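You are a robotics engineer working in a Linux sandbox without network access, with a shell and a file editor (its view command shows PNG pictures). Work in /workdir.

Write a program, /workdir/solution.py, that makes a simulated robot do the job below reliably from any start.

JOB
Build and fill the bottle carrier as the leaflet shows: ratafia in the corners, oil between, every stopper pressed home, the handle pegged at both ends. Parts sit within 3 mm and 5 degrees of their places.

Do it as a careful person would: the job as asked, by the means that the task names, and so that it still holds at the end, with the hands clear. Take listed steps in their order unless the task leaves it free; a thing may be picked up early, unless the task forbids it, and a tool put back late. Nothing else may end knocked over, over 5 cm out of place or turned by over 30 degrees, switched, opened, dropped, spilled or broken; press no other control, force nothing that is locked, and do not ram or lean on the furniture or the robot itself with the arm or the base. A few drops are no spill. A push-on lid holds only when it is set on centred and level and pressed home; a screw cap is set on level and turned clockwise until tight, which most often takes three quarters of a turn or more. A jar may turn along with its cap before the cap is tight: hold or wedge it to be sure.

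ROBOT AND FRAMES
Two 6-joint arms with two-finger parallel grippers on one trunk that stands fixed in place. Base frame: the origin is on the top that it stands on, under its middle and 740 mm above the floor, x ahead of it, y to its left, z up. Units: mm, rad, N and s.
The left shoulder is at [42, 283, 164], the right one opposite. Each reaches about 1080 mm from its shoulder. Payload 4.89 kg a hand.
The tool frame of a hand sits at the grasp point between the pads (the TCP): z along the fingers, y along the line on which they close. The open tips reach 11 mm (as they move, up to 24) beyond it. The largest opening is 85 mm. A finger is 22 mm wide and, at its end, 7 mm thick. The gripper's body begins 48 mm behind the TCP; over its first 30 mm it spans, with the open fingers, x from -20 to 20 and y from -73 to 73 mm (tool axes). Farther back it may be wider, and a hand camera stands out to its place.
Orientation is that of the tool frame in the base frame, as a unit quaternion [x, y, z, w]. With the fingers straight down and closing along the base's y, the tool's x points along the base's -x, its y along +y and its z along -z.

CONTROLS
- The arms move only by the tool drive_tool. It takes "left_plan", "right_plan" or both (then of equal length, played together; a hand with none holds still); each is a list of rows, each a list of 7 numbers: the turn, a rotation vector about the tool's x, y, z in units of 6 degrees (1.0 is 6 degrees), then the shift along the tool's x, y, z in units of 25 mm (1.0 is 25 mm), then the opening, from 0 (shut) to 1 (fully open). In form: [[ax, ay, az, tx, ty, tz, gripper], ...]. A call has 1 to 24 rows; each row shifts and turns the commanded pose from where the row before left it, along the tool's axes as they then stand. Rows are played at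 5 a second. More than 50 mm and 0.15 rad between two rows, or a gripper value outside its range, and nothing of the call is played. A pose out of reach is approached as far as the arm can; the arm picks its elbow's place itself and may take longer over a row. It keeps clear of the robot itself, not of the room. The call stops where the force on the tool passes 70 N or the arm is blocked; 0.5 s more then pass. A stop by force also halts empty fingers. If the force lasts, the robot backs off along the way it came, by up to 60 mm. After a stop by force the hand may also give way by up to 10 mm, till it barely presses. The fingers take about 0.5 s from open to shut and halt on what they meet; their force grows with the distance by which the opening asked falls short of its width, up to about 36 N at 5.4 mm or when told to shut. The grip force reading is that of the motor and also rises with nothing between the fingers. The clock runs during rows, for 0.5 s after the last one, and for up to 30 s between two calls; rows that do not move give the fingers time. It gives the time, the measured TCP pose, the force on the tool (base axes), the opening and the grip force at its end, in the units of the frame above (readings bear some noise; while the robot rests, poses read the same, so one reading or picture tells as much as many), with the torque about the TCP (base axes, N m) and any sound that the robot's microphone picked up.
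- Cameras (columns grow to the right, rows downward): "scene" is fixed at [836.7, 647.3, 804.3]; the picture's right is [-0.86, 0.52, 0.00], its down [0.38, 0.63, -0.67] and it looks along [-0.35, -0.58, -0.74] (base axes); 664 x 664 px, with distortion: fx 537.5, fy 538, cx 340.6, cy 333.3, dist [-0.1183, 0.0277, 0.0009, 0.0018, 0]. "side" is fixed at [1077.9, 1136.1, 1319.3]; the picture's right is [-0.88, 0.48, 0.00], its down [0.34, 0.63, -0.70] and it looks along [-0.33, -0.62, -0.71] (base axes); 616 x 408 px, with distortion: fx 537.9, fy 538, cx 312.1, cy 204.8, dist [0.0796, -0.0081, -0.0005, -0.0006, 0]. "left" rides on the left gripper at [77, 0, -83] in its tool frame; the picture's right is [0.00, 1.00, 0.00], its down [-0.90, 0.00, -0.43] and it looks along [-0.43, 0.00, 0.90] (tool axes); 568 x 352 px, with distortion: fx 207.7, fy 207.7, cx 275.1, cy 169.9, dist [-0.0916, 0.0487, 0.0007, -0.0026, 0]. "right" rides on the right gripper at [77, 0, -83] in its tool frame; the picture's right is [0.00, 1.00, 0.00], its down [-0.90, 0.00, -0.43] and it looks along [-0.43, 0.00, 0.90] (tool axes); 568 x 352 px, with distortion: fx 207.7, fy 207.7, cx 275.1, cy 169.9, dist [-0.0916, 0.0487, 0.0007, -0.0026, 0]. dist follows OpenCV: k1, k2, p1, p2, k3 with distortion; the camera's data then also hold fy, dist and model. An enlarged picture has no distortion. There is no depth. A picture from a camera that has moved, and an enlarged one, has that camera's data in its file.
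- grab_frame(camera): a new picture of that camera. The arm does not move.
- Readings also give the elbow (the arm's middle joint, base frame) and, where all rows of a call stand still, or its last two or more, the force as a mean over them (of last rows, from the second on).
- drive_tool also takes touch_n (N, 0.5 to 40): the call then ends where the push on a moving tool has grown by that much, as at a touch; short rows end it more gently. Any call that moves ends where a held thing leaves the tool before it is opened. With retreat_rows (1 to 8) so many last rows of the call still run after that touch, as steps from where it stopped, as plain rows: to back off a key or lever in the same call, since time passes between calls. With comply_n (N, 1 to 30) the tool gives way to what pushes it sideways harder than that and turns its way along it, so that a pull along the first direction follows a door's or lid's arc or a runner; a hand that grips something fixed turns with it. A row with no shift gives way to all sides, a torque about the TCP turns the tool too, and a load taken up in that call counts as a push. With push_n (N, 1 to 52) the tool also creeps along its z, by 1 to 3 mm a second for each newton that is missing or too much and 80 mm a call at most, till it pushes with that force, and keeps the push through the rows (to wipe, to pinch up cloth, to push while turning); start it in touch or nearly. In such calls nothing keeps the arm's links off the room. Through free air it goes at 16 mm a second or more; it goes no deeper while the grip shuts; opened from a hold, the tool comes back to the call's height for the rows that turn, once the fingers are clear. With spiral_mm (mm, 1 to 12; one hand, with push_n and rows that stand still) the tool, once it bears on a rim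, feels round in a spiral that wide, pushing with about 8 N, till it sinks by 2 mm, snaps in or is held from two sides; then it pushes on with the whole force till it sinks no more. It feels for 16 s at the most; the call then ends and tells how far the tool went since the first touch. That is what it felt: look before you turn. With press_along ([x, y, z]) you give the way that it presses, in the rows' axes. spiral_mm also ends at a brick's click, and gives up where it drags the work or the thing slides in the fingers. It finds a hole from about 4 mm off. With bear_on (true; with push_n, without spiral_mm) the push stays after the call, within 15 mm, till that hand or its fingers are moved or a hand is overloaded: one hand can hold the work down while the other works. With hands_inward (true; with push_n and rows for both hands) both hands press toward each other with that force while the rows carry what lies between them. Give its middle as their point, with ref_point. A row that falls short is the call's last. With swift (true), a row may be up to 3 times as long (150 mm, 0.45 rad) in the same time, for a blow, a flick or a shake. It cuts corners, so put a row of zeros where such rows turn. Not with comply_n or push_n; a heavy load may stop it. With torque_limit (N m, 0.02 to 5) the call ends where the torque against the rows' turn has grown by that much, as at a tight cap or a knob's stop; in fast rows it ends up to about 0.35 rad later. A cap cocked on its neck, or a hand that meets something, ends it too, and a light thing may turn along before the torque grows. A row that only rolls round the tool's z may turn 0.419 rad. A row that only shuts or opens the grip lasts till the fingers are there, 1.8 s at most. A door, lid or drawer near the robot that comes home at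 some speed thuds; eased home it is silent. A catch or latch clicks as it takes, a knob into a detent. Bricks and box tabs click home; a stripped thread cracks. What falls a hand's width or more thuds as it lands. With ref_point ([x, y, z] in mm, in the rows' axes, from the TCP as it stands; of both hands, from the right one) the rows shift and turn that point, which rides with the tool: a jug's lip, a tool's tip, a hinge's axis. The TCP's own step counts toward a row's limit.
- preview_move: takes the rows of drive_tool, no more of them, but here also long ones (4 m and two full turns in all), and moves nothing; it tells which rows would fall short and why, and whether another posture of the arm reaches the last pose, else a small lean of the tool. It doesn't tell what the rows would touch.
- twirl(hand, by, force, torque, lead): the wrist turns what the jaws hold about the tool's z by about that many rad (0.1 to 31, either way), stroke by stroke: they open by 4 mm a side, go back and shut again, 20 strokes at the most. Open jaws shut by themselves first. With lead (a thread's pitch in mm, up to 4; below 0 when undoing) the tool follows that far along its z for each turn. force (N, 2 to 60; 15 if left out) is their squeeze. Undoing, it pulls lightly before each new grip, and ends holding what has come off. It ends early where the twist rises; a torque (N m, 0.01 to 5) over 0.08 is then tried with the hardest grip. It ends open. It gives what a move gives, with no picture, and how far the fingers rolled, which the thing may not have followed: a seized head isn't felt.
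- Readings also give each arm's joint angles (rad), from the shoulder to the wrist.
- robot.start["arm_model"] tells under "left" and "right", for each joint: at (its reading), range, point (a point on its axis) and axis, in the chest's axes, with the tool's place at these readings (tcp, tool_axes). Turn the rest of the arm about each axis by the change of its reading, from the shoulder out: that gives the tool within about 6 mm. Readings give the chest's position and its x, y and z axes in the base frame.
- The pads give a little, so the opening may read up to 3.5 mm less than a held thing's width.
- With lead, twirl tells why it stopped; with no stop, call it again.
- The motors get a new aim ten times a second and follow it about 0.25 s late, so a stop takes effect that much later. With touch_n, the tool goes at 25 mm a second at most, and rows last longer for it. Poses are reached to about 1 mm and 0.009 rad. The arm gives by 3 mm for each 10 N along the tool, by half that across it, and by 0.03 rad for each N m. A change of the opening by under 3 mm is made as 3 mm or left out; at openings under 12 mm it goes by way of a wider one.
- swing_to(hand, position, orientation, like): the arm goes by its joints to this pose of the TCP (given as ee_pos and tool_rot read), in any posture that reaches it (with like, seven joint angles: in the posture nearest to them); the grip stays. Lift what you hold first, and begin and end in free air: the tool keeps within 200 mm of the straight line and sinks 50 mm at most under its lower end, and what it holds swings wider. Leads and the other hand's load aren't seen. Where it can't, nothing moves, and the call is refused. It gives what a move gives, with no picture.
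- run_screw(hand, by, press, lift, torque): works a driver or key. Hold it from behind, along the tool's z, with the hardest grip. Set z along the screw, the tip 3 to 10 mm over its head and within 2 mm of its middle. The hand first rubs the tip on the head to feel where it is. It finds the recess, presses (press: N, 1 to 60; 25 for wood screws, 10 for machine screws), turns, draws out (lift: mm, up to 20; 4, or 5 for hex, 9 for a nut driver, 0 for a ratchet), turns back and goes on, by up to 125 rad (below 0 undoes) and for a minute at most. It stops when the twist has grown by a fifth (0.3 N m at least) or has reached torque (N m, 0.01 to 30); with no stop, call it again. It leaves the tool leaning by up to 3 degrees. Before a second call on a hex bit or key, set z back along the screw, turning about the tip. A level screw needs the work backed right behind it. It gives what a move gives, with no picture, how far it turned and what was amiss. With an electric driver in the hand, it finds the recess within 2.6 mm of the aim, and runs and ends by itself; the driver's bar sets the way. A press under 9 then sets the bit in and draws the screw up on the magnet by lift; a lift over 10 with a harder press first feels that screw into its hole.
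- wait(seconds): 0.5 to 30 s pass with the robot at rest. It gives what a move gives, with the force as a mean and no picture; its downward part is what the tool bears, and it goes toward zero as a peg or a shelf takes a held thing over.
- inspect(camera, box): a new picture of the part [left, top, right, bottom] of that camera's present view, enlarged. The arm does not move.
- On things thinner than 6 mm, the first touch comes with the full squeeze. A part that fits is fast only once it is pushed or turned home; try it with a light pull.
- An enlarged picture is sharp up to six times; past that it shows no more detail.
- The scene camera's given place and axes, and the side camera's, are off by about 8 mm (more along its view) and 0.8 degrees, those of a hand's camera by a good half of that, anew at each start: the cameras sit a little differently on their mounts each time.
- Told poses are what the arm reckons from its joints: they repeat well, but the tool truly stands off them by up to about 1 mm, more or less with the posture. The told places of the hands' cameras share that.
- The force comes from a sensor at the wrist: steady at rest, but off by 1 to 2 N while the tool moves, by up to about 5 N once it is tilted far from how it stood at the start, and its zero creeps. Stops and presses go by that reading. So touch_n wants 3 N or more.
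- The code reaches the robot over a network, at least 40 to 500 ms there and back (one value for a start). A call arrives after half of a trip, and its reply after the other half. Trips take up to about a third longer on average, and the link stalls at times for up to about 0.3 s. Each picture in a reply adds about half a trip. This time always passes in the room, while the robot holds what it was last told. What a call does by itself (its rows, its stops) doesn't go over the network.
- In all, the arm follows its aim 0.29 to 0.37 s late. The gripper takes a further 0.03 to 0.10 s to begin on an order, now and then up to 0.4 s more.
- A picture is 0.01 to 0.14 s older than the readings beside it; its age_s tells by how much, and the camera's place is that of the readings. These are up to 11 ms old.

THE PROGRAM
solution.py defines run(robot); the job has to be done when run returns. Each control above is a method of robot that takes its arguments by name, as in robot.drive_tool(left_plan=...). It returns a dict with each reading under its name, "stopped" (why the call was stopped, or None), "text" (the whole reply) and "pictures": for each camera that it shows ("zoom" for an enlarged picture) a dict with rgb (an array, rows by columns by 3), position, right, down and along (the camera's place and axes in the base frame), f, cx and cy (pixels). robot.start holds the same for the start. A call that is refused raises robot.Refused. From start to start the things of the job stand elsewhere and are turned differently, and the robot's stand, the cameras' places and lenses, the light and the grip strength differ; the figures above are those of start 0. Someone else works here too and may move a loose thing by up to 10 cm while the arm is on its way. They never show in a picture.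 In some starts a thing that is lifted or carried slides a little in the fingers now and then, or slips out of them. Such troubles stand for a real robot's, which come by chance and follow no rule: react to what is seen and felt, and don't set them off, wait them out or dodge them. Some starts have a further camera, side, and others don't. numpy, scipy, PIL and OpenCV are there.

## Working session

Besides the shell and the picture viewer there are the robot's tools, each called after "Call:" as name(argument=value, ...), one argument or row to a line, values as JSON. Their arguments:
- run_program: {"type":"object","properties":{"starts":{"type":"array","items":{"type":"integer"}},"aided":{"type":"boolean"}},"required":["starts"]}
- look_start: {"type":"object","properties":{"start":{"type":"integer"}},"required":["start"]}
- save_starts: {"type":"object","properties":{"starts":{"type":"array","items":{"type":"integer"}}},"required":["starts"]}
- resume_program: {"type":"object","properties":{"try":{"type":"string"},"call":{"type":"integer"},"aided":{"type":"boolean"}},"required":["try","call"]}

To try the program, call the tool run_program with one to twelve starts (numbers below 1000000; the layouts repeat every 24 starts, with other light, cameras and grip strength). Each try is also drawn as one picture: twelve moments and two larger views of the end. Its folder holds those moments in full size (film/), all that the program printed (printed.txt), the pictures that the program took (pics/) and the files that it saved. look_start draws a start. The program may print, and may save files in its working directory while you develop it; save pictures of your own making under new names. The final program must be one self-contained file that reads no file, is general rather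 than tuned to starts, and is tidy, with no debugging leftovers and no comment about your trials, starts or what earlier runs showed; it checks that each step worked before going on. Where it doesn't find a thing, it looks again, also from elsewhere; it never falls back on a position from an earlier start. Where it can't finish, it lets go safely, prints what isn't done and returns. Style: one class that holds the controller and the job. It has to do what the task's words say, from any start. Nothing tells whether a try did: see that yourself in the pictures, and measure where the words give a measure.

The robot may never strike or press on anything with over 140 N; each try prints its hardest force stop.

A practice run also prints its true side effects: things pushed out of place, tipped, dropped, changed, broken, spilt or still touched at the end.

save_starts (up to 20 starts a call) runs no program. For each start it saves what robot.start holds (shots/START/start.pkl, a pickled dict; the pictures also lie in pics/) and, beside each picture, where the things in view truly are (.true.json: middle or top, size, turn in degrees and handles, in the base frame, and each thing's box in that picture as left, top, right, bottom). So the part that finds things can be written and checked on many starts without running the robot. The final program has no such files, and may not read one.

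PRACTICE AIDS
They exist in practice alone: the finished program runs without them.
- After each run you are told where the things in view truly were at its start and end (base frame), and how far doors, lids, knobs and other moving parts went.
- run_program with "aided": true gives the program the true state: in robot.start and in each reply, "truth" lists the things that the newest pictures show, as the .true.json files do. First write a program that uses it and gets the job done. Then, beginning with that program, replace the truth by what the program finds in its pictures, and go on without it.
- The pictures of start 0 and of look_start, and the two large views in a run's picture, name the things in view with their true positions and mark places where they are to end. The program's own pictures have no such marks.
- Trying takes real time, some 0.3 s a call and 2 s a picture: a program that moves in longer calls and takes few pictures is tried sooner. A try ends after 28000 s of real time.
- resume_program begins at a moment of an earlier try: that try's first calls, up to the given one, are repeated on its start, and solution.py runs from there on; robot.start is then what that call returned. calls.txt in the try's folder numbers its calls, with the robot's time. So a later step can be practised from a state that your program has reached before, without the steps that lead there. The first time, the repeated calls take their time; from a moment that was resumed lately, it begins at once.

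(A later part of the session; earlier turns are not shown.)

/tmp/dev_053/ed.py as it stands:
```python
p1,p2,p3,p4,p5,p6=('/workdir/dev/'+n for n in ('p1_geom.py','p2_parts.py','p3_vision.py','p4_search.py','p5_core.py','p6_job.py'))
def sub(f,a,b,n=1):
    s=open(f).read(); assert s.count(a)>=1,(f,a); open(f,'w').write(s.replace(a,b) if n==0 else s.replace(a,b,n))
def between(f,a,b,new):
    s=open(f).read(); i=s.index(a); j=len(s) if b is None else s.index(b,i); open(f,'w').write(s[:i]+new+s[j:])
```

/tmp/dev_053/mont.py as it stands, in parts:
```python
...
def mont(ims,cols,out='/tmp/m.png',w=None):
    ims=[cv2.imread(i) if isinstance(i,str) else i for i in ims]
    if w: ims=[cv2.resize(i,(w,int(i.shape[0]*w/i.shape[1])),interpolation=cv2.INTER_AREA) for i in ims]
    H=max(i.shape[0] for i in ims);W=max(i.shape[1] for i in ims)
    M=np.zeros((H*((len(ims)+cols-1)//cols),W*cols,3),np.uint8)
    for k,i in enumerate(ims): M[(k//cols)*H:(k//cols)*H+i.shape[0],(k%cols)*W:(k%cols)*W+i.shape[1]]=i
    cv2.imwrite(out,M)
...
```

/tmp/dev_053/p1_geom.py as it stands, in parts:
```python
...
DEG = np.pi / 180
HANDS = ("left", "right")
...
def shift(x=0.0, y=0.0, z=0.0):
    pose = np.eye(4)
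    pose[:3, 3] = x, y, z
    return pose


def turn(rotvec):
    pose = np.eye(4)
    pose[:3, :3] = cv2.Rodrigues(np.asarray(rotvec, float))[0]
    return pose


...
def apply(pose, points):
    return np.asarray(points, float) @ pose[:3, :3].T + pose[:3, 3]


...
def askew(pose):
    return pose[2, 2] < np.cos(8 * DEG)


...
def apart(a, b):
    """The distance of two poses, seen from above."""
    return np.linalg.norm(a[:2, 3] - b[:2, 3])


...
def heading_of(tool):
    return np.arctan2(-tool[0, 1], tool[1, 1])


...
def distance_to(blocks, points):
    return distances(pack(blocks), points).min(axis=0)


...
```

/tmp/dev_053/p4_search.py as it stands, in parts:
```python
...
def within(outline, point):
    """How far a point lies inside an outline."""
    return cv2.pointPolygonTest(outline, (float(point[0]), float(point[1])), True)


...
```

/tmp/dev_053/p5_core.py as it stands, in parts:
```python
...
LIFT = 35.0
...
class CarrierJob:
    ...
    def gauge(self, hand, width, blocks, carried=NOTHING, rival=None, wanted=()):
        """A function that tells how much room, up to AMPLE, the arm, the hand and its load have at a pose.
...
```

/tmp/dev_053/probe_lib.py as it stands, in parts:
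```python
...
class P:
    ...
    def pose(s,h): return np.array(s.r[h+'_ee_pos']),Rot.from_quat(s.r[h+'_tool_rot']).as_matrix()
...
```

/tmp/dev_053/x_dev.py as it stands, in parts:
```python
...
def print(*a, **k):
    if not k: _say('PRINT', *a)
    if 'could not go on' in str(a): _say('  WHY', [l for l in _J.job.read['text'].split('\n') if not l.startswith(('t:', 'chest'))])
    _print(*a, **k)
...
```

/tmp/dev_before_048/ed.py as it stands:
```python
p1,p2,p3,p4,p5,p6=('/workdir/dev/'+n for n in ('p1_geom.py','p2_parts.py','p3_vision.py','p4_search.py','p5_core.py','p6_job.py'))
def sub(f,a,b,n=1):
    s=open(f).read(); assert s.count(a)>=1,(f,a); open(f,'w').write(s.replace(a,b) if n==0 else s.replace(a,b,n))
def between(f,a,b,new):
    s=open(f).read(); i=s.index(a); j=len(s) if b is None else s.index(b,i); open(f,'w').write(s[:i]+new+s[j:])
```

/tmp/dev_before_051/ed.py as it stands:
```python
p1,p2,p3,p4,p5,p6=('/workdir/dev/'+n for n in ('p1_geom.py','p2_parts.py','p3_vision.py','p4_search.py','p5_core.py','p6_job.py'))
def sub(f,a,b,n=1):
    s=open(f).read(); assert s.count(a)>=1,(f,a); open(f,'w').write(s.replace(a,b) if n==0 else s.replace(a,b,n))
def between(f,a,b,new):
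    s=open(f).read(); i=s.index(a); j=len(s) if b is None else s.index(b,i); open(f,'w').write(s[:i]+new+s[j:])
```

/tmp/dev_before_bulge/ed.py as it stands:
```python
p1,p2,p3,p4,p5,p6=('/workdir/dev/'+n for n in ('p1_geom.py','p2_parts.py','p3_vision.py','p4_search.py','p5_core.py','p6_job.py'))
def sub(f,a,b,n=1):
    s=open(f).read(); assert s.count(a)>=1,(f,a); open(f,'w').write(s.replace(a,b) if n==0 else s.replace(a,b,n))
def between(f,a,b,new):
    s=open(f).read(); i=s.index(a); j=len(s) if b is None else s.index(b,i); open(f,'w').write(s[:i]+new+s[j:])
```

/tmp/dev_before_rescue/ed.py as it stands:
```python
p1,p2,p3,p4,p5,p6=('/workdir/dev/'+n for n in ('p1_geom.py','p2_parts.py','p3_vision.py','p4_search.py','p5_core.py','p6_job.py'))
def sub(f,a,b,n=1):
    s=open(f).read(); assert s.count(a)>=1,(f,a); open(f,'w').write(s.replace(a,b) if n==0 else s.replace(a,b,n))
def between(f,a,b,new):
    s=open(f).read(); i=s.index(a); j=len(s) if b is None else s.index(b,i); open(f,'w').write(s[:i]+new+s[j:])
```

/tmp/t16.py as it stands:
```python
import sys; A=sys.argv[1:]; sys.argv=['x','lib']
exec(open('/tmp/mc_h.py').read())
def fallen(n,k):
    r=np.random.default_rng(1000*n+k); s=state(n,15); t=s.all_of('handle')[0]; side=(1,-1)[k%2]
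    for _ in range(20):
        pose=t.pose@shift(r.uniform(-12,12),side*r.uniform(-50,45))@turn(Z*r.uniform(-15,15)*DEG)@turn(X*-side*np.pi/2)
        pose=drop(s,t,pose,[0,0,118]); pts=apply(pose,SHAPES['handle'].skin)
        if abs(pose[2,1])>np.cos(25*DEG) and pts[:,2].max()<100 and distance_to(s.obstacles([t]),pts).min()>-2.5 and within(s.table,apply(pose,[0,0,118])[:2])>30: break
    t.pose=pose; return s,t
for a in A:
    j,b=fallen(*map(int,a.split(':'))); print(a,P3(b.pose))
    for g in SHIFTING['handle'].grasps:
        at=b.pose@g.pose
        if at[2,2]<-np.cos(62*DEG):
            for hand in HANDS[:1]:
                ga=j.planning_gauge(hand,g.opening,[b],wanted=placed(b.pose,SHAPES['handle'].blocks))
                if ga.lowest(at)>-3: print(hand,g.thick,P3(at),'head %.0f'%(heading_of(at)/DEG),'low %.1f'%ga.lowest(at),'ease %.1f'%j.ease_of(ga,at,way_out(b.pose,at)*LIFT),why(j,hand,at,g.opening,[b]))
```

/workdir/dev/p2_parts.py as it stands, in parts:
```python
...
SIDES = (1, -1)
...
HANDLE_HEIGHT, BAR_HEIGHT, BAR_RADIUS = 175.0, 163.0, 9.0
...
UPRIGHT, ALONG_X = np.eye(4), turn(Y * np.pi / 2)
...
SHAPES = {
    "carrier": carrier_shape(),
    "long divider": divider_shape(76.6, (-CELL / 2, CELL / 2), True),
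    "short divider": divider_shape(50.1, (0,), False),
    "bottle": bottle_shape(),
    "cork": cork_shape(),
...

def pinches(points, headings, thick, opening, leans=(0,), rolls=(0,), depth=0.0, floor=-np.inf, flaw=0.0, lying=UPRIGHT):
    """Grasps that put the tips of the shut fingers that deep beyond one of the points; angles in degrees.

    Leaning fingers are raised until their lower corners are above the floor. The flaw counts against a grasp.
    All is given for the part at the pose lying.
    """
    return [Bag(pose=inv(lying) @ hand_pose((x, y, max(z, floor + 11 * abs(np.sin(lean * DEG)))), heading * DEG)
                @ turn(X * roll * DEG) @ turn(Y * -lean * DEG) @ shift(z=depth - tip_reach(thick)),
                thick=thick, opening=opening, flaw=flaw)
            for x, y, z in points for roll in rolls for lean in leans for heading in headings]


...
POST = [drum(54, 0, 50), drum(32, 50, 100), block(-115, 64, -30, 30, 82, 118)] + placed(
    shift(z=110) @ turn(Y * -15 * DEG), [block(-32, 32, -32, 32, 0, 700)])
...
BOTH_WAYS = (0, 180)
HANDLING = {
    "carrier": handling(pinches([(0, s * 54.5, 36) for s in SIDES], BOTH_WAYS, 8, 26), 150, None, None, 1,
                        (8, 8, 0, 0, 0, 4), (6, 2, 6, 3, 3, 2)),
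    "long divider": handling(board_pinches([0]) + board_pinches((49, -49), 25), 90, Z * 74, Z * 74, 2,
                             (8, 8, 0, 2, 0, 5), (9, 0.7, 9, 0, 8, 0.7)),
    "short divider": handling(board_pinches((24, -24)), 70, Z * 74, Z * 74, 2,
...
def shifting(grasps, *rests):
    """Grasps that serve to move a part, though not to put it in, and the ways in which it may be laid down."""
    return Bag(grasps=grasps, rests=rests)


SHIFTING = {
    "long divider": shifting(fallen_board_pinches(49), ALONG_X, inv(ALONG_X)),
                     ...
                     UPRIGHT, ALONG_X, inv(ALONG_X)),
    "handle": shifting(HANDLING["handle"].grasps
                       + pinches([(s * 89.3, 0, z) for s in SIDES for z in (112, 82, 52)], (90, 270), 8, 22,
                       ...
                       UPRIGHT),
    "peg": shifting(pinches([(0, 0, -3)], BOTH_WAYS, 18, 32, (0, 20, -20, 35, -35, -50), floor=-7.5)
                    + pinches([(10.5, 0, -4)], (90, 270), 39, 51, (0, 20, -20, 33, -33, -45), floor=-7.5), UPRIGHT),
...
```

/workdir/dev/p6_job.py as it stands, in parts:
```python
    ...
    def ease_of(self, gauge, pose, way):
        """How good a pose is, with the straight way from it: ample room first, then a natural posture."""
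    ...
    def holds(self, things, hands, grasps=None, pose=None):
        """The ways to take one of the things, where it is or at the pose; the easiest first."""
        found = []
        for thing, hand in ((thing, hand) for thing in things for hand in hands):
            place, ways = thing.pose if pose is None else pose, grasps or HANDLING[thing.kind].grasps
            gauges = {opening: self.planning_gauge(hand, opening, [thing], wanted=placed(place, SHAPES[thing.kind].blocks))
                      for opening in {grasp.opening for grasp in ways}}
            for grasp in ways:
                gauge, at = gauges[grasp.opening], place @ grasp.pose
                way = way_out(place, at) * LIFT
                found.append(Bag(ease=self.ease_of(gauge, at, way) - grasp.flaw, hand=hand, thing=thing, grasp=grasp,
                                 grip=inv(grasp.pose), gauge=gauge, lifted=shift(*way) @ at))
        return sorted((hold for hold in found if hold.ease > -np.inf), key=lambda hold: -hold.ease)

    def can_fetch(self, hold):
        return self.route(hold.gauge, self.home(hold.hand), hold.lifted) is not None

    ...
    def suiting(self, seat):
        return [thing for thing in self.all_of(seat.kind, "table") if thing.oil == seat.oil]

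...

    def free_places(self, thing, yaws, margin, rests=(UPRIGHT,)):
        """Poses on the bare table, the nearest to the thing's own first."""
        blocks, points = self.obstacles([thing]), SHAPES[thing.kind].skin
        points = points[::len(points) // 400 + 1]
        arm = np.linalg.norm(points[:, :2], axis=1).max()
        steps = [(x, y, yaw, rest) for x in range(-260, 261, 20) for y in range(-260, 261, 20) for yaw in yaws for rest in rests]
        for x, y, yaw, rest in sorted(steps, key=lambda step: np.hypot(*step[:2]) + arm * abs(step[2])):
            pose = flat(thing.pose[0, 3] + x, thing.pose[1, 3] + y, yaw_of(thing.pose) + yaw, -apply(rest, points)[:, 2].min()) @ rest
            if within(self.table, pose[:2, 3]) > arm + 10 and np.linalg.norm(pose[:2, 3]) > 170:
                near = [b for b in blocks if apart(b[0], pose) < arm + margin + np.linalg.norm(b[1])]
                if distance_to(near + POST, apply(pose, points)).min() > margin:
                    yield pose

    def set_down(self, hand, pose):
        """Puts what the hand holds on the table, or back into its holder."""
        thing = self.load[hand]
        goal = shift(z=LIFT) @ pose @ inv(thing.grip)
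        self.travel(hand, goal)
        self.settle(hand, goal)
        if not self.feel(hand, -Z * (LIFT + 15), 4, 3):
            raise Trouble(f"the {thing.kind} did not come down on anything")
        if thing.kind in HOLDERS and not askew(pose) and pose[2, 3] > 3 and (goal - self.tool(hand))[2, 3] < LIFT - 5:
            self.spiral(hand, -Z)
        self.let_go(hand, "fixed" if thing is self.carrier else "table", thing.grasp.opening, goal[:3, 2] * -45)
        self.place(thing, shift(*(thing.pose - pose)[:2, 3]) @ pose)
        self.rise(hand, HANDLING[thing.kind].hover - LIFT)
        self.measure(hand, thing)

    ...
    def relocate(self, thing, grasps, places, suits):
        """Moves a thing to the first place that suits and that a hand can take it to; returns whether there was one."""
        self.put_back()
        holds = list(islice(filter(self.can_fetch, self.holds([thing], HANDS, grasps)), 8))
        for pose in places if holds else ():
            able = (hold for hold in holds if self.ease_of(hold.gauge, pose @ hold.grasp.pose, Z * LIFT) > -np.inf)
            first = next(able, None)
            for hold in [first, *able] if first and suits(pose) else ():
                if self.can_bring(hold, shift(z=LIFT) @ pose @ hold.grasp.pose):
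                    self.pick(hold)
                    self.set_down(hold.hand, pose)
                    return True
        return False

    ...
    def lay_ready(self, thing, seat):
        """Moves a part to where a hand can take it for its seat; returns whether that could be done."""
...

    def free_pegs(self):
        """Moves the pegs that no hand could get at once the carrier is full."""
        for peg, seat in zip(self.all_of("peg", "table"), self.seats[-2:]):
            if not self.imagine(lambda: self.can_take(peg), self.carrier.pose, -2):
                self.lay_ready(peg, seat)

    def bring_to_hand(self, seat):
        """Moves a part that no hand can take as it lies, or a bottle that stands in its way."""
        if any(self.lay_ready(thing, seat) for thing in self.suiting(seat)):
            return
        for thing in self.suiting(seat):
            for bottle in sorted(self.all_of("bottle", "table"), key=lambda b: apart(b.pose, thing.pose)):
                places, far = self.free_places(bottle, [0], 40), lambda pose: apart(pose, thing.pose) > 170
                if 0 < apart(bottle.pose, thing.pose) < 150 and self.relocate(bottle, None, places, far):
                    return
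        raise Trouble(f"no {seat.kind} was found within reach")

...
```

```bash
cd /workdir && cat > /tmp/e.py <<'EOF'
exec(open('/workdir/dev/ed.py').read())
sub(p2,"""floor=-np.inf, flaw=0.0, lying=UPRIGHT):""","""floor=-np.inf, flaw=0.0, lying=UPRIGHT,
            roofed=False):""")
sub(p2,"""    All is given for the part at the pose lying.
""","""    All is given for the part at the pose lying. Roofed fingers have some of the upright part above them.
""")
sub(p2,"thick=thick, opening=opening, flaw=flaw)\n            for x","thick=thick, opening=opening, flaw=flaw, roofed=roofed)\n            for x")
between(p2,'''    "handle": shifting(''','''    "peg": shifting(''','''    "handle": shifting(HANDLING["handle"].grasps + LEG_PINCHES, UPRIGHT),
''')
sub(p2,"""SHIFTING = {""","""# A fallen handle is stood up by a leg, and moved flat by its bar.
LEG_PINCHES = pinches([(s * 89.3, 0, z) for s in SIDES for z in (112, 82, 52)], (90, 270), 8, 22, (36, -36, 46, -46, 57, -57),
                      depth=3, flaw=30, roofed=True)
FLAT_PINCHES = pinches([(x, 0, BAR_HEIGHT) for x in (0, 40, -40)], BOTH_WAYS, 18, 30, rolls=(90, -90, 79, -79, 101, -101), depth=6)

SHIFTING = {""")
open(p2,'a').write('''
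def way_off(part, grasp):
    """The way on which the fingers leave a part that they have set down at that pose."""
    return (part @ grasp.pose)[:3, 2] * -45 if grasp.roofed else Z * LIFT

''')
sub(p6,"thing.grasp.opening, goal[:3, 2] * -45)","thing.grasp.opening, way_off(pose, thing.grasp))")
sub(p6,"""            for grasp in ways:
                gauge, at""","""            for grasp in (grasp for grasp in ways if askew(place) or not grasp.roofed):
                gauge, at""")
sub(p6,"""            able = (hold for hold in holds if self.ease_of(hold.gauge, pose @ hold.grasp.pose, Z * LIFT) > -np.inf)
""","""            able = (hold for hold in holds if all(self.ease_of(hold.gauge, pose @ hold.grasp.pose, way) > -np.inf
                                                  for way in (Z * LIFT, way_off(pose, hold.grasp))))
""")
sub(p6,"""            if within(self.table, pose[:2, 3]) > arm + 10 and np.linalg.norm(pose[:2, 3]) > 170:
                near = [b for b in blocks if apart(b[0], pose) < arm + margin + np.linalg.norm(b[1])]
""","""            middle = pose @ shift(*points.mean(axis=0))
            radius = np.linalg.norm(apply(pose, points)[:, :2] - middle[:2, 3], axis=1).max()
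            if within(self.table, middle[:2, 3]) > radius + 10 and np.linalg.norm(middle[:2, 3]) > 170:
                near = [b for b in blocks if apart(b[0], middle) < radius + margin + np.linalg.norm(b[1])]
""")
sub(p6,"""    def free_pegs(self):""",'''    def lay_open(self, handle):
        """Moves a fallen handle, flat as it is, to where a hand gets at a leg with ease; returns whether that could be done."""
        def handy(pose):
            return any(hold.ease > -8 and self.can_fetch(hold) for hold in self.holds([handle], HANDS, LEG_PINCHES, pose)[:2])

        rest = turn(X * np.copysign(np.pi / 2, handle.pose[2, 1]))
        places = islice(self.free_places(handle, np.arange(-180, 180, 30) * DEG, 25, [rest]), 2500)
        return self.relocate(handle, FLAT_PINCHES, places, handy)

    def free_pegs(self):''')
sub(p6,"""        if any(self.lay_ready(thing, seat) for thing in self.suiting(seat)):
            return
        for thing in self.suiting(seat):
""","""        if any(self.lay_ready(thing, seat) for thing in self.suiting(seat)):
            return
        for thing in self.suiting(seat):
            if thing.kind == "handle" and askew(thing.pose) and self.lay_open(thing):
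                return
""")
EOF
python3 /tmp/e.py; tail -22 dev/p2_*.py; grep -n "^LIFT" dev/p*.py; export OMP_NUM_THREADS=1 OPENBLAS_NUM_THREADS=1; timeout 570 python3 /tmp/mc_h.py 0:0 6:0 10:0 21:0 22:0 20:1 20:0 0:1 21:1 23:0 23:1 22:1 2>&1 | cut -c1-300
```

```text
    "long divider": shifting(fallen_board_pinches(49), ALONG_X, inv(ALONG_X)),
    "short divider": shifting(fallen_board_pinches(24), ALONG_X, inv(ALONG_X)),
    "bottle": shifting(HANDLING["bottle"].grasps + pinches([(0, 0, 56)], [0], 44, 62, (-45, -33, -57, -85), depth=10, flaw=20)
                       + pinches([(0, 0, 56)], [180], 44, 62, (45, 33, 85), depth=10, flaw=20), UPRIGHT, inv(ALONG_X)),
    "cork": shifting(pinches([(0, 0, 21.5)], range(0, 360, 60), 27, 38, (55, -55, 90, -90, 148, -148), depth=1),
                     UPRIGHT, ALONG_X, inv(ALONG_X)),
    "handle": shifting(HANDLING["handle"].grasps + LEG_PINCHES, UPRIGHT),
    "peg": shifting(pinches([(0, 0, -3)], BOTH_WAYS, 18, 32, (0, 20, -20, 35, -35, -50), floor=-7.5)
                    + pinches([(10.5, 0, -4)], (90, 270), 39, 51, (0, 20, -20, 33, -33, -45), floor=-7.5), UPRIGHT),
}


def way_out(part, tool):
    """The direction in which the fingers leave a part at that pose: up, but between the pads if it lies askew."""
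    return unit(Z - tool[:3, 1] * tool[2, 1]) if askew(part) else Z



def way_off(part, grasp):
    """The way on which the fingers leave a part that they have set down at that pose."""
    return (part @ grasp.pose)[:3, 2] * -45 if grasp.roofed else Z * LIFT

dev/p5_core.py:6:LIFT = 35.0
0 0 (415.7 421.3 55.6 | -11.99 tilt 75.10) bar [448. 575.  14.] FAIL no handle was found within reach [] cpu 2
6 0 (395.0 325.9 20.3 | 152.03 tilt 90.00) bar [319. 182.  20.] ok ['moved handle 57mm -5deg'] cpu 11
21 0 (454.8 354.3 23.0 | 14.27 tilt 86.07) bar [415. 512.  12.] FAIL no handle was found within reach [] cpu 9
22 0 (528.7 324.2 55.6 | 6.70 tilt 75.10) bar [510. 481.  14.] FAIL no handle was found within reach [] cpu 0
20 1 (524.0 397.2 43.0 | 173.60 tilt 79.42) bar [542. 556.  13.] FAIL no handle was found within reach [] cpu 0
10 0 (329.0 309.6 45.4 | 2.20 tilt 78.59) bar [323. 469.  13.] FAIL no handle was found within reach [] cpu 28
0 1 (412.4 401.4 23.0 | -8.90 tilt 88.59) bar [387. 240.  27.] ok ['moved handle 101mm 70deg', 'ARMHIT left -1 in move/let_go q0.26/-0.04/0.1 leaflet h90 a-1 c99'] cpu 36
20 0 (492.1 341.2 41.0 | 145.50 tilt 85.08) bar [400. 207.  27.] ok ['moved handle 83mm -67deg'] cpu 84
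```

```bash
cd /workdir && pkill -f mc_h; sed -i 's/for g in SHIFTING\[.handle.\].grasps:/for g in FLAT_PINCHES:/' /tmp/t16.py; export OMP_NUM_THREADS=1 OPENBLAS_NUM_THREADS=1; python3 /tmp/t16.py 22:0 | cut -c1-170 | head -20
```

```text
22:0 (528.7 324.2 55.6 | 6.70 tilt 75.10)
left 18 (509.7 485.3 31.3 | 6.70 tilt 14.90) head -173 low 2.8 ease -inf q-0.58/0.22/2.7 leaflet h252 a-36 c99
left 18 (509.7 485.3 31.3 | -173.30 tilt 14.90) head 7 low 2.8 ease -inf q-0.58/0.22/-0.5 leaflet h244 a-36 c99
left 18 (509.4 488.5 30.1 | 6.70 tilt 25.90) head -173 low -0.8 ease -inf q-0.67/0.25/2.5 leaflet h258 a-39 c99
left 18 (509.4 488.5 30.1 | -173.30 tilt 25.90) head 7 low -0.8 ease -inf q-0.67/0.25/-0.6 leaflet h258 a-39 c99
left 18 (510.1 481.9 31.9 | 6.70 tilt 3.90) head -173 low 6.8 ease -inf q-0.47/0.21/2.8 leaflet h243 a-26 c99
left 18 (510.1 481.9 31.9 | -173.30 tilt 3.90) head 7 low 6.8 ease -inf q-0.47/0.21/-0.4 leaflet h229 a-26 c99
left 18 (549.5 489.9 31.3 | 6.70 tilt 14.90) head -173 low 2.8 ease -inf q-0.54/0.30/2.7 leaflet h284 a-35 c99
left 18 (549.5 489.9 31.3 | -173.30 tilt 14.90) head 7 low 2.8 ease -inf q-0.54/0.30/-0.4 leaflet h269 a-35 c99
left 18 (549.1 493.2 30.1 | 6.70 tilt 25.90) head -173 low -0.8 ease -inf q-0.62/0.33/2.6 leaflet h291 a-39 c99
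left 18 (549.1 493.2 30.1 | -173.30 tilt 25.90) head 7 low -0.8 ease -inf q-0.62/0.33/-0.6 leaflet h281 a-39 c99
left 18 (549.9 486.5 31.9 | 6.70 tilt 3.90) head -173 low 6.8 ease -inf q-0.44/0.29/2.8 leaflet h276 a-25 c99
left 18 (549.9 486.5 31.9 | -173.30 tilt 3.90) head 7 low 6.8 ease -inf q-0.44/0.29/-0.3 leaflet h255 a-25 c99
left 18 (470.0 480.6 31.3 | 6.70 tilt 14.90) head -173 low 2.8 ease -inf q-0.62/0.13/2.6 leaflet h222 a-38 c99
left 18 (470.0 480.6 31.3 | -173.30 tilt 14.90) head 7 low 2.8 ease -inf q-0.62/0.13/-0.5 leaflet h221 a-38 c99
left 18 (469.6 483.9 30.1 | 6.70 tilt 25.90) head -173 low -0.8 ease -inf q-0.72/0.17/2.5 leaflet h228 a-38 c99
left 18 (469.6 483.9 30.1 | -173.30 tilt 25.90) head 7 low -0.8 ease -inf q-0.72/0.17/-0.6 leaflet h228 a-38 c99
left 18 (470.4 477.2 31.9 | 6.70 tilt 3.90) head -173 low 6.8 ease -inf q-0.51/0.12/2.8 leaflet h212 a-27 c99
left 18 (470.4 477.2 31.9 | -173.30 tilt 3.90) head 7 low 6.8 ease -inf q-0.51/0.12/-0.4 leaflet h205 a-27 c99
```

```bash
cd /workdir && cat > /tmp/e.py <<'EOF'
exec(open('/workdir/dev/ed.py').read())
between(p2,"# A fallen handle is stood up","SHIFTING = {",'''def leg_pinches(*leans):
    """On a leg of a handle that lies flat; leans are taken from its upright."""
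    return pinches([(s * 89.3, 0, z) for s in SIDES for z in (112, 82, 52)], (90, 270), 8, 22, np.outer(leans, SIDES).ravel(),
                   depth=3, flaw=30, roofed=True)


''')
sub(p2,'HANDLING["handle"].grasps + LEG_PINCHES','HANDLING["handle"].grasps + leg_pinches(36, 46, 57)')
sub(p2,'else Z\n\n\n\ndef way_off','else Z\n\n\ndef way_off')
sub(p6,"self.holds([handle], HANDS, LEG_PINCHES, pose)[:2]","self.holds([handle], HANDS, leg_pinches(46), pose)[:2]")
sub(p6,"FLAT_PINCHES","leg_pinches(65, 90, 110, 130)")
EOF
python3 /tmp/e.py; export OMP_NUM_THREADS=1 OPENBLAS_NUM_THREADS=1; timeout 570 python3 /tmp/mc_h.py 0:0 10:0 21:0 22:0 20:1 23:1 23:0 21:1 2>&1 | cut -c1-300
```

```text
0 0 (415.7 421.3 55.6 | -11.99 tilt 75.10) bar [448. 575.  14.] FAIL no handle was found within reach [] cpu 3
21 0 (454.8 354.3 23.0 | 14.27 tilt 86.07) bar [415. 512.  12.] FAIL no handle was found within reach [] cpu 16
22 0 (528.7 324.2 55.6 | 6.70 tilt 75.10) bar [510. 481.  14.] FAIL no handle was found within reach [] cpu 8
10 0 (329.0 309.6 45.4 | 2.20 tilt 78.59) bar [323. 469.  13.] FAIL no handle was found within reach [] cpu 34
20 1 (524.0 397.2 43.0 | 173.60 tilt 79.42) bar [542. 556.  13.] FAIL no handle was found within reach [] cpu 1
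23 1 (517.4 331.7 48.2 | 148.95 tilt 77.63) bar [599. 468.  13.] FAIL no handle was found within reach [] cpu 1
21 1 (463.7 325.5 52.2 | 27.10 tilt 77.63) bar [535. 183.  17.] ok ['moved handle 59mm 65deg'] cpu 477
```

```bash
cd /workdir && pkill -f mc_h; sed -i 's/for g in FLAT_PINCHES:/for g in leg_pinches(65, 90, 110, 130):/; s/for hand in HANDS\[:1\]/for hand in HANDS/; s/if ga.lowest(at)>-3:/if ga.lowest(at)>-3 and -100<heading_of(at)\/DEG<80 and j.posture(hand,at) is not None:/' /tmp/t16.py; export OMP_NUM_THREADS=1 OPENBLAS_NUM_THREADS=1; python3 /tmp/t16.py 22:0 20:1 | cut -c1-170 | head -70
```

```text
22:0 (528.7 324.2 55.6 | 6.70 tilt 75.10)
left 8 (603.1 455.6 43.1 | 96.70 tilt 39.90) head -83 low 17.6 ease -inf q-0.59/0.44/-2.2 leaflet h301 a-39 c99
left 8 (604.1 447.5 47.4 | 96.70 tilt 14.90) head -83 low 21.2 ease -inf q-0.41/0.35/-1.9 leaflet h288 a-24 c99
left 8 (604.9 440.2 48.0 | 96.70 tilt 5.10) head -83 low 23.0 ease -inf q-0.24/0.36/-1.7 leaflet h276 a-18 c99
left 8 (605.8 433.1 46.1 | 96.70 tilt 25.10) head -83 low 19.6 ease -inf q-0.08/0.43/-1.5 leaflet h264 a-7 c99
left 8 (606.5 426.8 50.8 | 96.70 tilt 39.90) head -83 low 25.3 ease -inf q-0.54/0.41/-2.1 leaflet h289 a-37 c99
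left 8 (607.5 418.7 55.1 | 96.70 tilt 14.90) head -83 low 28.9 ease -inf q-0.36/0.34/-1.8 leaflet h279 a-22 c99
left 8 (608.3 411.4 55.7 | 96.70 tilt 5.10) head -83 low 30.7 ease -inf q-0.19/0.35/-1.6 leaflet h269 a-12 c99
left 8 (609.2 404.4 53.8 | 96.70 tilt 25.10) head -83 low 27.3 ease -inf q-0.03/0.43/-1.5 leaflet h259 a-0 c99
right 8 (609.2 404.4 53.8 | 96.70 tilt 25.10) head -83 low 27.3 ease -inf q0.76/1.37/2.3 leaflet h259 a-54 c99
left 8 (609.9 398.0 58.6 | 96.70 tilt 39.90) head -83 low 33.0 ease -inf q-0.49/0.40/-2.0 leaflet h280 a-33 c99; stand h3 a123 c99
left 8 (610.9 389.9 62.8 | 96.70 tilt 14.90) head -83 low 36.6 ease -inf q-0.31/0.33/-1.8 leaflet h273 a-19 c99
left 8 (611.7 382.6 63.4 | 96.70 tilt 5.10) head -83 low 38.4 ease -inf q-0.14/0.35/-1.6 leaflet h265 a-5 c99
left 8 (612.5 375.6 61.5 | 96.70 tilt 25.10) head -83 low 35.0 ease 13.9 q0.02/0.43/-1.4 leaflet h257 a5 c99; stand h5 a122 c99
right 8 (612.5 375.6 61.5 | 96.70 tilt 25.10) head -83 low 35.0 ease -inf q0.74/1.22/2.2 leaflet h257 a-34 c99; stand h5 a122 c99
left 8 (425.8 434.8 43.1 | 96.70 tilt 39.90) head -83 low 17.6 ease -inf q-0.81/0.09/-2.4 leaflet h166 a-33 c99
left 8 (426.7 426.7 47.4 | 96.70 tilt 14.90) head -83 low 21.2 ease -inf q-0.56/-0.04/-2.0 leaflet h161 a-28 c99
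left 8 (427.6 419.4 48.0 | 96.70 tilt 5.10) head -83 low 23.0 ease 8.2 q-0.31/-0.01/-1.8 leaflet h141 a2 c99
right 8 (427.6 419.4 48.0 | 96.70 tilt 5.10) head -83 low 23.0 ease -inf q1.00/1.21/2.5 walls h477 a-17 c99; leaflet h141 a-17 c99
left 8 (428.4 412.3 46.1 | 96.70 tilt 25.10) head -83 low 19.6 ease 28.5 q-0.07/0.11/-1.5 
right 8 (428.4 412.3 46.1 | 96.70 tilt 25.10) head -83 low 19.6 ease -inf q0.93/1.01/2.4 walls h480 a-11 c99
left 8 (429.1 406.0 50.8 | 96.70 tilt 39.90) head -83 low 25.3 ease -inf q-0.74/0.05/-2.3 leaflet h148 a-39 c99
left 8 (430.1 397.9 55.1 | 96.70 tilt 14.90) head -83 low 28.9 ease -inf q-0.49/-0.06/-2.0 leaflet h141 a-18 c99
left 8 (430.9 390.6 55.7 | 96.70 tilt 5.10) head -83 low 30.7 ease 30.8 q-0.23/-0.02/-1.7 
right 8 (430.9 390.6 55.7 | 96.70 tilt 5.10) head -83 low 30.7 ease -inf q0.97/1.09/2.4 walls h479 a-15 c99
left 8 (431.8 383.5 53.8 | 96.70 tilt 25.10) head -83 low 27.3 ease 29.1 q0.01/0.10/-1.4 
right 8 (431.8 383.5 53.8 | 96.70 tilt 25.10) head -83 low 27.3 ease -inf q0.90/0.94/2.4 walls h483 a-8 c99
left 8 (432.5 377.2 58.6 | 96.70 tilt 39.90) head -83 low 33.0 ease -inf q-0.67/0.02/-2.3 leaflet h134 a-39 c99
left 8 (433.5 369.1 62.8 | 96.70 tilt 14.90) head -83 low 36.6 ease -inf q-0.40/-0.07/-1.9 leaflet h126 a-7 c99
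left 8 (434.3 361.8 63.4 | 96.70 tilt 5.10) head -83 low 38.4 ease 24.8 q-0.15/-0.02/-1.6 
right 8 (434.3 361.8 63.4 | 96.70 tilt 5.10) head -83 low 38.4 ease -inf q0.95/1.00/2.4 walls h481 a-13 c99
left 8 (435.2 354.7 61.5 | 96.70 tilt 25.10) head -83 low 35.0 ease 17.0 q0.08/0.10/-1.3 
right 8 (435.2 354.7 61.5 | 96.70 tilt 25.10) head -83 low 35.0 ease -inf q0.88/0.87/2.4 walls h486 a-5 c99
20:1 (524.0 397.2 43.0 | 173.60 tilt 79.42)
left 8 (449.0 528.8 39.7 | 83.60 tilt 35.58) head -96 low 13.6 ease -inf q-0.84/0.25/-2.6 leaflet h286 a-12 c99
left 8 (448.0 520.4 43.3 | 83.60 tilt 10.58) head -96 low 17.5 ease -inf q-0.68/0.09/-2.4 leaflet h282 a-28 c99
left 8 (447.2 513.1 43.3 | 83.60 tilt 9.42) head -96 low 17.7 ease -inf q-0.49/0.07/-2.2 leaflet h252 a-47 c99
left 8 (446.4 506.2 40.9 | 83.60 tilt 29.42) head -96 low 14.5 ease -inf q-0.28/0.18/-2.0 leaflet h220 a-38 c99
right 8 (446.4 506.2 40.9 | 83.60 tilt 29.42) head -96 low 14.5 ease -inf q0.99/1.27/2.7 walls h490 a-16 c99; leaflet h220 a-42 c99
left 8 (445.7 499.5 45.2 | 83.60 tilt 35.58) head -96 low 19.2 ease -inf q-0.80/0.20/-2.6 leaflet h260 a-16 c99
left 8 (444.7 491.1 48.8 | 83.60 tilt 10.58) head -96 low 23.0 ease -inf q-0.62/0.05/-2.3 leaflet h257 a-36 c99
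left 8 (443.9 483.8 48.9 | 83.60 tilt 9.42) head -96 low 23.3 ease -inf q-0.42/0.04/-2.1 leaflet h232 a-47 c99
left 8 (443.1 476.9 46.4 | 83.60 tilt 29.42) head -96 low 20.0 ease -inf q-0.20/0.15/-1.9 leaflet h201 a-27 c99
right 8 (443.1 476.9 46.4 | 83.60 tilt 29.42) head -96 low 20.0 ease -inf q0.97/1.16/2.7 walls h487 a-14 c99; leaflet h201 a-12 c99
left 8 (442.4 470.2 50.7 | 83.60 tilt 35.58) head -96 low 24.7 ease -inf q-0.75/0.16/-2.5 leaflet h236 a-21 c99
left 8 (441.4 461.8 54.3 | 83.60 tilt 10.58) head -96 low 28.6 ease -inf q-0.56/0.01/-2.3 leaflet h233 a-43 c99
left 8 (440.6 454.5 54.4 | 83.60 tilt 9.42) head -96 low 28.8 ease -inf q-0.35/0.01/-2.0 leaflet h213 a-40 c99
right 8 (440.6 454.5 54.4 | 83.60 tilt 9.42) head -96 low 28.8 ease -inf q1.00/1.35/2.7 walls h488 a-17 c99; leaflet h213 a-51 c99
left 8 (439.8 447.5 51.9 | 83.60 tilt 29.42) head -96 low 25.5 ease -inf q-0.12/0.12/-1.8 leaflet h185 a-15 c99
right 8 (439.8 447.5 51.9 | 83.60 tilt 29.42) head -96 low 25.5 ease -inf q0.95/1.07/2.7 walls h484 a-13 c99
left 8 (626.4 508.9 39.7 | 83.60 tilt 35.58) head -96 low 13.6 ease -inf q-0.59/0.54/-2.4 leaflet h395 a-29 c99
left 8 (625.5 500.5 43.3 | 83.60 tilt 10.58) head -96 low 17.5 ease -inf q-0.45/0.43/-2.1 leaflet h375 a-43 c99
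left 8 (624.7 493.2 43.3 | 83.60 tilt 9.42) head -96 low 17.7 ease -inf q-0.30/0.41/-2.0 leaflet h357 a-46 c99
left 8 (623.9 486.2 40.9 | 83.60 tilt 29.42) head -96 low 14.5 ease -inf q-0.15/0.47/-1.9 leaflet h338 a-32 c99
left 8 (623.1 479.6 45.2 | 83.60 tilt 35.58) head -96 low 19.2 ease -inf q-0.55/0.51/-2.3 leaflet h376 a-29 c99
left 8 (622.2 471.2 48.8 | 83.60 tilt 10.58) head -96 low 23.0 ease -inf q-0.40/0.40/-2.1 leaflet h357 a-47 c99
left 8 (621.4 463.8 48.9 | 83.60 tilt 9.42) head -96 low 23.3 ease -inf q-0.25/0.39/-1.9 leaflet h340 a-41 c99
left 8 (620.6 456.9 46.4 | 83.60 tilt 29.42) head -96 low 20.0 ease -inf q-0.10/0.45/-1.8 leaflet h324 a-27 c99
left 8 (619.9 450.3 50.7 | 83.60 tilt 35.58) head -96 low 24.7 ease -inf q-0.51/0.48/-2.3 leaflet h358 a-35 c99
left 8 (618.9 441.9 54.3 | 83.60 tilt 10.58) head -96 low 28.6 ease -inf q-0.35/0.38/-2.0 leaflet h341 a-48 c99
left 8 (618.1 434.5 54.4 | 83.60 tilt 9.42) head -96 low 28.8 ease -inf q-0.20/0.37/-1.9 leaflet h325 a-35 c99
left 8 (617.3 427.6 51.9 | 83.60 tilt 29.42) head -96 low 25.5 ease -inf q-0.04/0.44/-1.7 leaflet h310 a-29 c99
right 8 (617.3 427.6 51.9 | 83.60 tilt 29.42) head -96 low 25.5 ease -inf q0.78/1.38/2.5 walls h661 a5 c99; leaflet h310 a-54 c99
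```

```bash
cd /workdir && cat > /tmp/e.py <<'EOF'
exec(open('/workdir/dev/ed.py').read())
sub(p6,"""def free_places(self, thing, yaws, margin, rests=(UPRIGHT,)):""","""def free_places(self, thing, yaws, margin, rests=(UPRIGHT,)):""")
sub(p6,"""        steps = [(x, y, yaw, rest) for x in range(-260, 261, 20) for y in range(-260, 261, 20) for yaw in yaws for rest in rests]
""","""        ways = np.arange(-13, 14) * (45 if askew(thing.pose) else 20)
        steps = [(x, y, yaw, rest) for x in ways for y in ways for yaw in yaws for rest in rests]
""")
EOF
python3 /tmp/e.py; export OMP_NUM_THREADS=1 OPENBLAS_NUM_THREADS=1; timeout 570 python3 /tmp/mc_h.py 0:0 10:0 21:0 22:0 23:0 21:1 22:1 20:0 2>&1 | cut -c1-300
```

```text
0 0 (415.7 421.3 55.6 | -11.99 tilt 75.10) bar [448. 575.  14.] FAIL no handle was found within reach [] cpu 3
21 0 (454.8 354.3 23.0 | 14.27 tilt 86.07) bar [415. 512.  12.] FAIL no handle was found within reach [] cpu 13
22 0 (528.7 324.2 55.6 | 6.70 tilt 75.10) bar [510. 481.  14.] FAIL no handle was found within reach [] cpu 5
10 0 (329.0 309.6 45.4 | 2.20 tilt 78.59) bar [323. 469.  13.] FAIL no handle was found within reach [] cpu 29
21 1 (463.7 325.5 52.2 | 27.10 tilt 77.63) bar [535. 183.  17.] ok ['moved handle 62mm 65deg'] cpu 113
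22 1 (504.0 384.3 55.6 | 17.12 tilt 75.10) bar [550. 234.  14.] ok ['moved handle 66mm 62deg'] cpu 57
20 0 (492.1 341.2 41.0 | 145.50 tilt 85.08) bar [400. 207.  27.] ok ['moved handle 132mm -67deg', 'ARMHIT left -1 in set_down/set_down q0.08/0.21/2.8 leaflet h125 a-1 c99', 'ARMHIT left -1 in let_go/set_down q0.08/0.21/2.8 leaflet h116 a-1 c99', 'ARMHIT left -0 in move/let_go q0.08/0.21/2.8 leaflet 
```

```bash
cd /workdir && pkill -f mc_h; cat > /tmp/t17.py <<'EOF'
import sys; A0=sys.argv[1:]; sys.argv=['x']
exec(open('/tmp/t16.py').read())
for a in A0:
    j,b=fallen(*map(int,a.split(':')))
    hs=j.holds([b],HANDS,leg_pinches(65, 90, 110, 130)); print(a,len(hs))
    for h in hs[:10]: print(h.hand,'%.1f'%h.ease,P3(h.lifted),'%.0f'%(heading_of(h.lifted)/DEG),j.can_fetch(h))
    hs=list(islice(filter(j.can_fetch,hs),8))
    rest = turn(X * np.copysign(np.pi / 2, b.pose[2, 1])); n=m=k=0
    for pose in j.free_places(b,np.arange(-180,180,30)*DEG,25,[rest]):
        n+=1
        able=[h for h in hs if j.ease_of(h.gauge,pose@h.grasp.pose,Z*LIFT)>-np.inf]
        if able:
            m+=1
            if m<5: print(P3(pose),len(able),[j.ease_of(h.gauge,pose@h.grasp.pose,way_off(pose,h.grasp)) for h in able],max([h.ease for h in j.holds([b],HANDS,leg_pinches(46),pose)],default=-99))
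        if n<3: print(P3(pose),[(round(h.gauge.lowest(pose@h.grasp.pose),1)) for h in hs])
    print(n,m)
EOF
export OMP_NUM_THREADS=1 OPENBLAS_NUM_THREADS=1; timeout 500 python3 /tmp/t17.py 22:0 10:0 0:0| cut -c1-220
```

```text
22:0 14
left 1.1 (430.9 390.6 90.7 | -83.30 tilt 5.10) 97 True
left 0.8 (430.9 390.6 90.7 | 96.70 tilt 5.10) -83 True
left -0.9 (431.8 383.5 88.8 | 96.70 tilt 25.10) -83 True
left -1.4 (431.8 383.5 88.8 | -83.30 tilt 25.10) 97 True
left -1.5 (428.4 412.3 81.1 | 96.70 tilt 25.10) -83 True
left -1.7 (428.4 412.3 81.1 | -83.30 tilt 25.10) 97 True
left -5.1 (434.3 361.8 98.4 | -83.30 tilt 5.10) 97 True
left -5.2 (434.3 361.8 98.4 | 96.70 tilt 5.10) -83 True
left -13.0 (435.2 354.7 96.5 | 96.70 tilt 25.10) -83 True
left -13.6 (435.2 354.7 96.5 | -83.30 tilt 25.10) 97 True
(168.7 414.2 11.0 | -83.30 tilt 90.00) [np.float64(4.5), np.float64(4.5), np.float64(1.7), np.float64(1.7), np.float64(1.7), np.float64(1.7), np.float64(4.5), np.float64(4.5)]
(303.7 504.2 11.0 | 156.70 tilt 90.00) [np.float64(4.5), np.float64(4.5), np.float64(1.7), np.float64(1.7), np.float64(1.7), np.float64(1.7), np.float64(4.5), np.float64(4.5)]
(258.7 504.2 11.0 | -143.30 tilt 90.00) 2 [np.float64(6.949717906525246), np.float64(4.821426201720538)] -16.21281011590423
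(213.7 504.2 11.0 | -143.30 tilt 90.00) 4 [np.float64(5.835830523855689), np.float64(3.1751463696518023), np.float64(6.478197032517921), np.float64(4.116773469375017)] -15.75989447563244
(213.7 549.2 11.0 | -173.30 tilt 90.00) 2 [np.float64(7.84745766503131), np.float64(4.098844701810176)] -99
(168.7 549.2 11.0 | -173.30 tilt 90.00) 3 [np.float64(6.800840825738668), np.float64(-2.404025563252615), np.float64(-0.6830475283655204)] -99
26 4
10:0 16
left 2.2 (416.4 360.8 91.1 | -87.80 tilt 8.59) 92 True
left 2.0 (416.4 360.8 91.1 | 92.20 tilt 8.59) -88 True
left 1.6 (415.2 390.2 85.2 | -87.80 tilt 8.59) 92 True
left 1.2 (415.2 390.2 85.2 | 92.20 tilt 8.59) -88 True
left -2.2 (414.4 412.6 76.9 | 92.20 tilt 28.59) -88 True
left -2.2 (414.4 412.6 76.9 | -87.80 tilt 28.59) 92 True
left -2.2 (415.5 383.2 82.8 | 92.20 tilt 28.59) -88 True
left -2.4 (414.1 419.6 79.3 | -87.80 tilt 8.59) 92 True
left -2.5 (415.5 383.2 82.8 | -87.80 tilt 28.59) 92 True
left -2.7 (416.6 353.8 88.8 | 92.20 tilt 28.59) -88 True
(419.0 309.6 11.0 | -57.80 tilt 90.00) 8 [np.float64(25.01597219279592), np.float64(22.45312857829746), np.float64(25.471061497758164), np.float64(22.765679419210272), np.float64(12.538473542991186), np.float64(15.303932
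(419.0 309.6 11.0 | -57.80 tilt 90.00) [np.float64(4.5), np.float64(4.5), np.float64(4.5), np.float64(4.5), np.float64(1.7), np.float64(1.7), np.float64(1.7), np.float64(4.5)]
(419.0 354.6 11.0 | -57.80 tilt 90.00) 8 [np.float64(26.0862050205259), np.float64(23.18947776226712), np.float64(26.498800436097063), np.float64(23.47430505485431), np.float64(13.299933518547062), np.float64(16.38886708
(419.0 354.6 11.0 | -57.80 tilt 90.00) [np.float64(4.5), np.float64(4.5), np.float64(4.5), np.float64(4.5), np.float64(1.7), np.float64(1.7), np.float64(1.7), np.float64(4.5)]
(599.0 309.6 11.0 | 32.20 tilt 90.00) 7 [np.float64(16.253881456463073), np.float64(17.857494756556797), np.float64(18.243380641953998), np.float64(19.707767508806267), -inf, -inf, np.float64(20.418634589874735)] -23.199
(644.0 309.6 11.0 | 92.20 tilt 90.00) 7 [-inf, np.float64(18.572713920713028), np.float64(5.275253412644206), np.float64(19.391708669858637), np.float64(11.246061713349892), np.float64(10.703491616876278), np.float64(6.4
21 7
0:0 0
(145.7 511.3 11.0 | -161.99 tilt 90.00) []
1 0
```

```bash
cd /workdir && cat > /tmp/t18.py <<'EOF'
import sys; A0=sys.argv[1:]; sys.argv=['x']
exec(open('/tmp/t16.py').read())
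ims=[]
for a in A0:
    j,b=fallen(*map(int,a.split(':')))
    im=np.full((450,700,3),255,'u1'); px=lambda p:np.round(np.c_[350-p[:,1]/2.2,400-p[:,0]/2.2]).astype(int)
    cv2.polylines(im,[px(j.table.reshape(-1,2))],True,(0,0,0))
    for t in j.things:
        for p in px(apply(t.pose,SHAPES[t.kind].skin)): cv2.circle(im,tuple(p.tolist()),1,(0,0,255) if t is b else (160,160,160) if t.kind=='leaflet' else (200,100,0),-1)
    for h in HANDS: cv2.circle(im,tuple(px(j.arms[h].points[:1])[0].tolist()),30,(0,128,0))
    cv2.putText(im,a,(5,20),0,.7,(0,0,0)); ims.append(im)
mont(ims,2)
EOF
export OMP_NUM_THREADS=1 OPENBLAS_NUM_THREADS=1; timeout 500 python3 /tmp/t18.py 22:0 10:0 0:0 20:1
```

```text
(no output)
```

View /tmp/m.png

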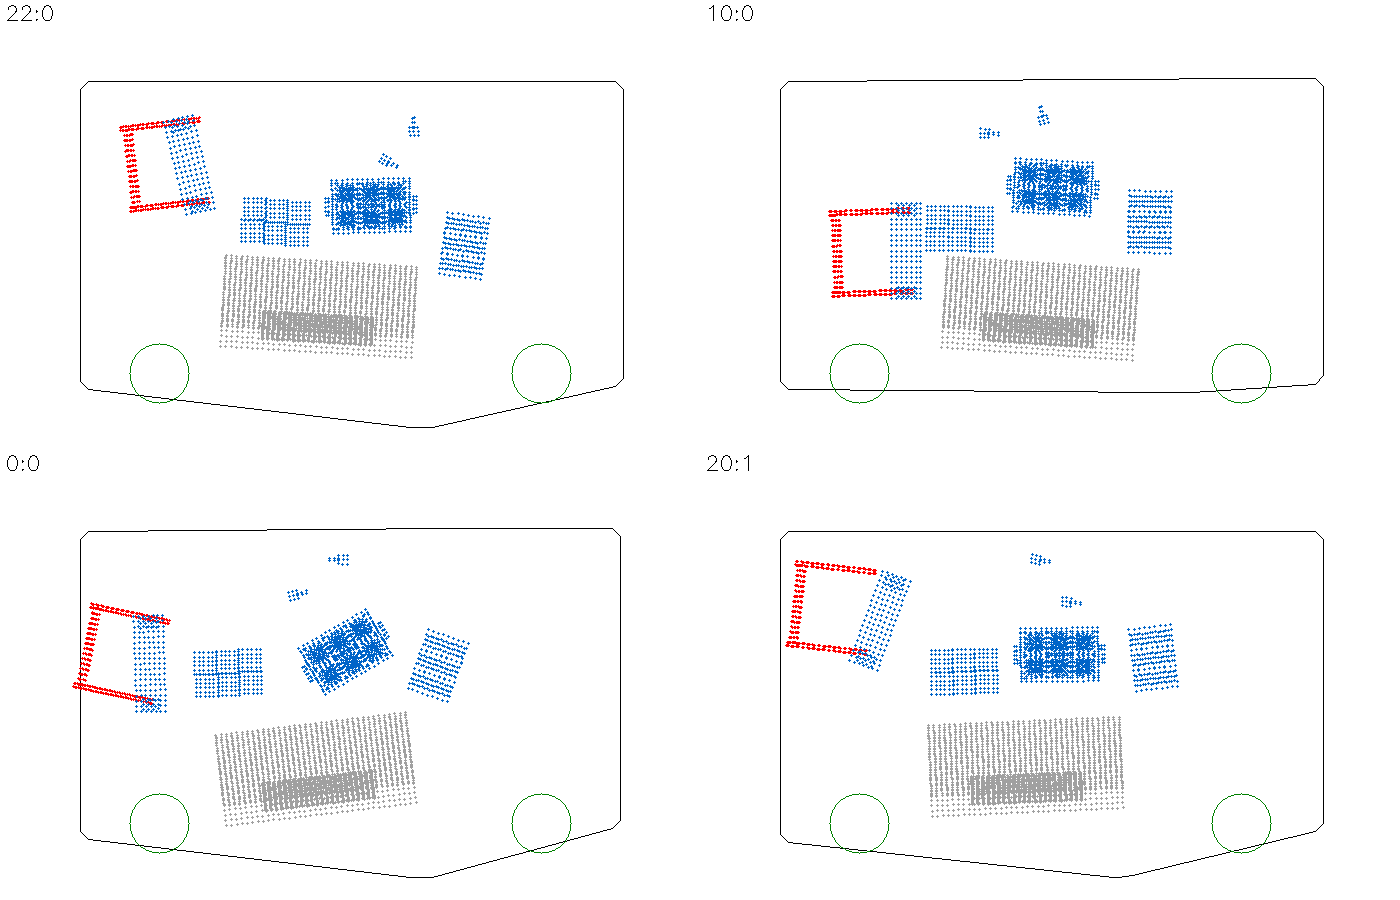

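```bash
cd /workdir && grep -n "def within" -A4 dev/p4_*.py; cat > /tmp/e.py <<'EOF'
exec(open('/workdir/dev/ed.py').read())
between(p6,"            middle = pose @ shift(*points.mean(axis=0))","                    yield pose","""            covered = apply(pose, points)
            outline = cv2.convexHull(covered[:, :2].astype(np.float32))[:, 0]
            if all(within(self.table, corner) > 30 for corner in outline) and np.linalg.norm(pose[:2, 3]) > 170:
                near = [b for b in blocks if apart(b[0], pose) < reach + margin + np.linalg.norm(b[1])]
                if distance_to(near + POST, covered).min() > margin:
""")
sub(p6,"        arm = np.linalg.norm(points[:, :2], axis=1).max()\n","        arm, reach = np.linalg.norm(points[:, :2], axis=1).max(), np.linalg.norm(points, axis=1).max()\n")
sub(p6,"self.free_places(handle, np.arange(-180, 180, 30) * DEG, 25, [rest]), 2500)","self.free_places(handle, np.arange(-180, 180, 20) * DEG, 15, [rest]), 2500)")
sub(p6,"hold.ease > -8 and","hold.ease > -15 and")
EOF
python3 /tmp/e.py; grep -n "def free_places" -A18 dev/p6_job.py; export OMP_NUM_THREADS=1 OPENBLAS_NUM_THREADS=1; timeout 570 python3 /tmp/mc_h.py 10:0 21:0 22:0 23:0 2>&1 | cut -c1-300
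```

```text
128:def within(outline, point):
129-    """How far a point lies inside an outline."""
130-    return cv2.pointPolygonTest(outline, (float(point[0]), float(point[1])), True)
131-
132-
275:    def free_places(self, thing, yaws, margin, rests=(UPRIGHT,)):
276-        """Poses on the bare table, the nearest to the thing's own first."""
277-        blocks, points = self.obstacles([thing]), SHAPES[thing.kind].skin
278-        points = points[::len(points) // 400 + 1]
279-        arm, reach = np.linalg.norm(points[:, :2], axis=1).max(), np.linalg.norm(points, axis=1).max()
280-        ways = np.arange(-13, 14) * (45 if askew(thing.pose) else 20)
281-        steps = [(x, y, yaw, rest) for x in ways for y in ways for yaw in yaws for rest in rests]
282-        for x, y, yaw, rest in sorted(steps, key=lambda step: np.hypot(*step[:2]) + arm * abs(step[2])):
283-            pose = flat(thing.pose[0, 3] + x, thing.pose[1, 3] + y, yaw_of(thing.pose) + yaw, -apply(rest, points)[:, 2].min()) @ rest
284-            covered = apply(pose, points)
285-            outline = cv2.convexHull(covered[:, :2].astype(np.float32))[:, 0]
286-            if all(within(self.table, corner) > 30 for corner in outline) and np.linalg.norm(pose[:2, 3]) > 170:
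287-                near = [b for b in blocks if apart(b[0], pose) < reach + margin + np.linalg.norm(b[1])]
288-                if distance_to(near + POST, covered).min() > margin:
289-                    yield pose
290-
291-    def set_down(self, hand, pose):
292-        """Puts what the hand holds on the table, or back into its holder."""
293-        thing = self.load[hand]
21 0 (454.8 354.3 23.0 | 14.27 tilt 86.07) bar [415. 512.  12.] FAIL no handle was found within reach [] cpu 22
22 0 (528.7 324.2 55.6 | 6.70 tilt 75.10) bar [510. 481.  14.] ok ['moved handle 222mm 13deg', 'moved handle 46mm 0deg'] cpu 26
10 0 (329.0 309.6 45.4 | 2.20 tilt 78.59) bar [323. 469.  13.] FAIL no handle was found within reach [] cpu 52
```

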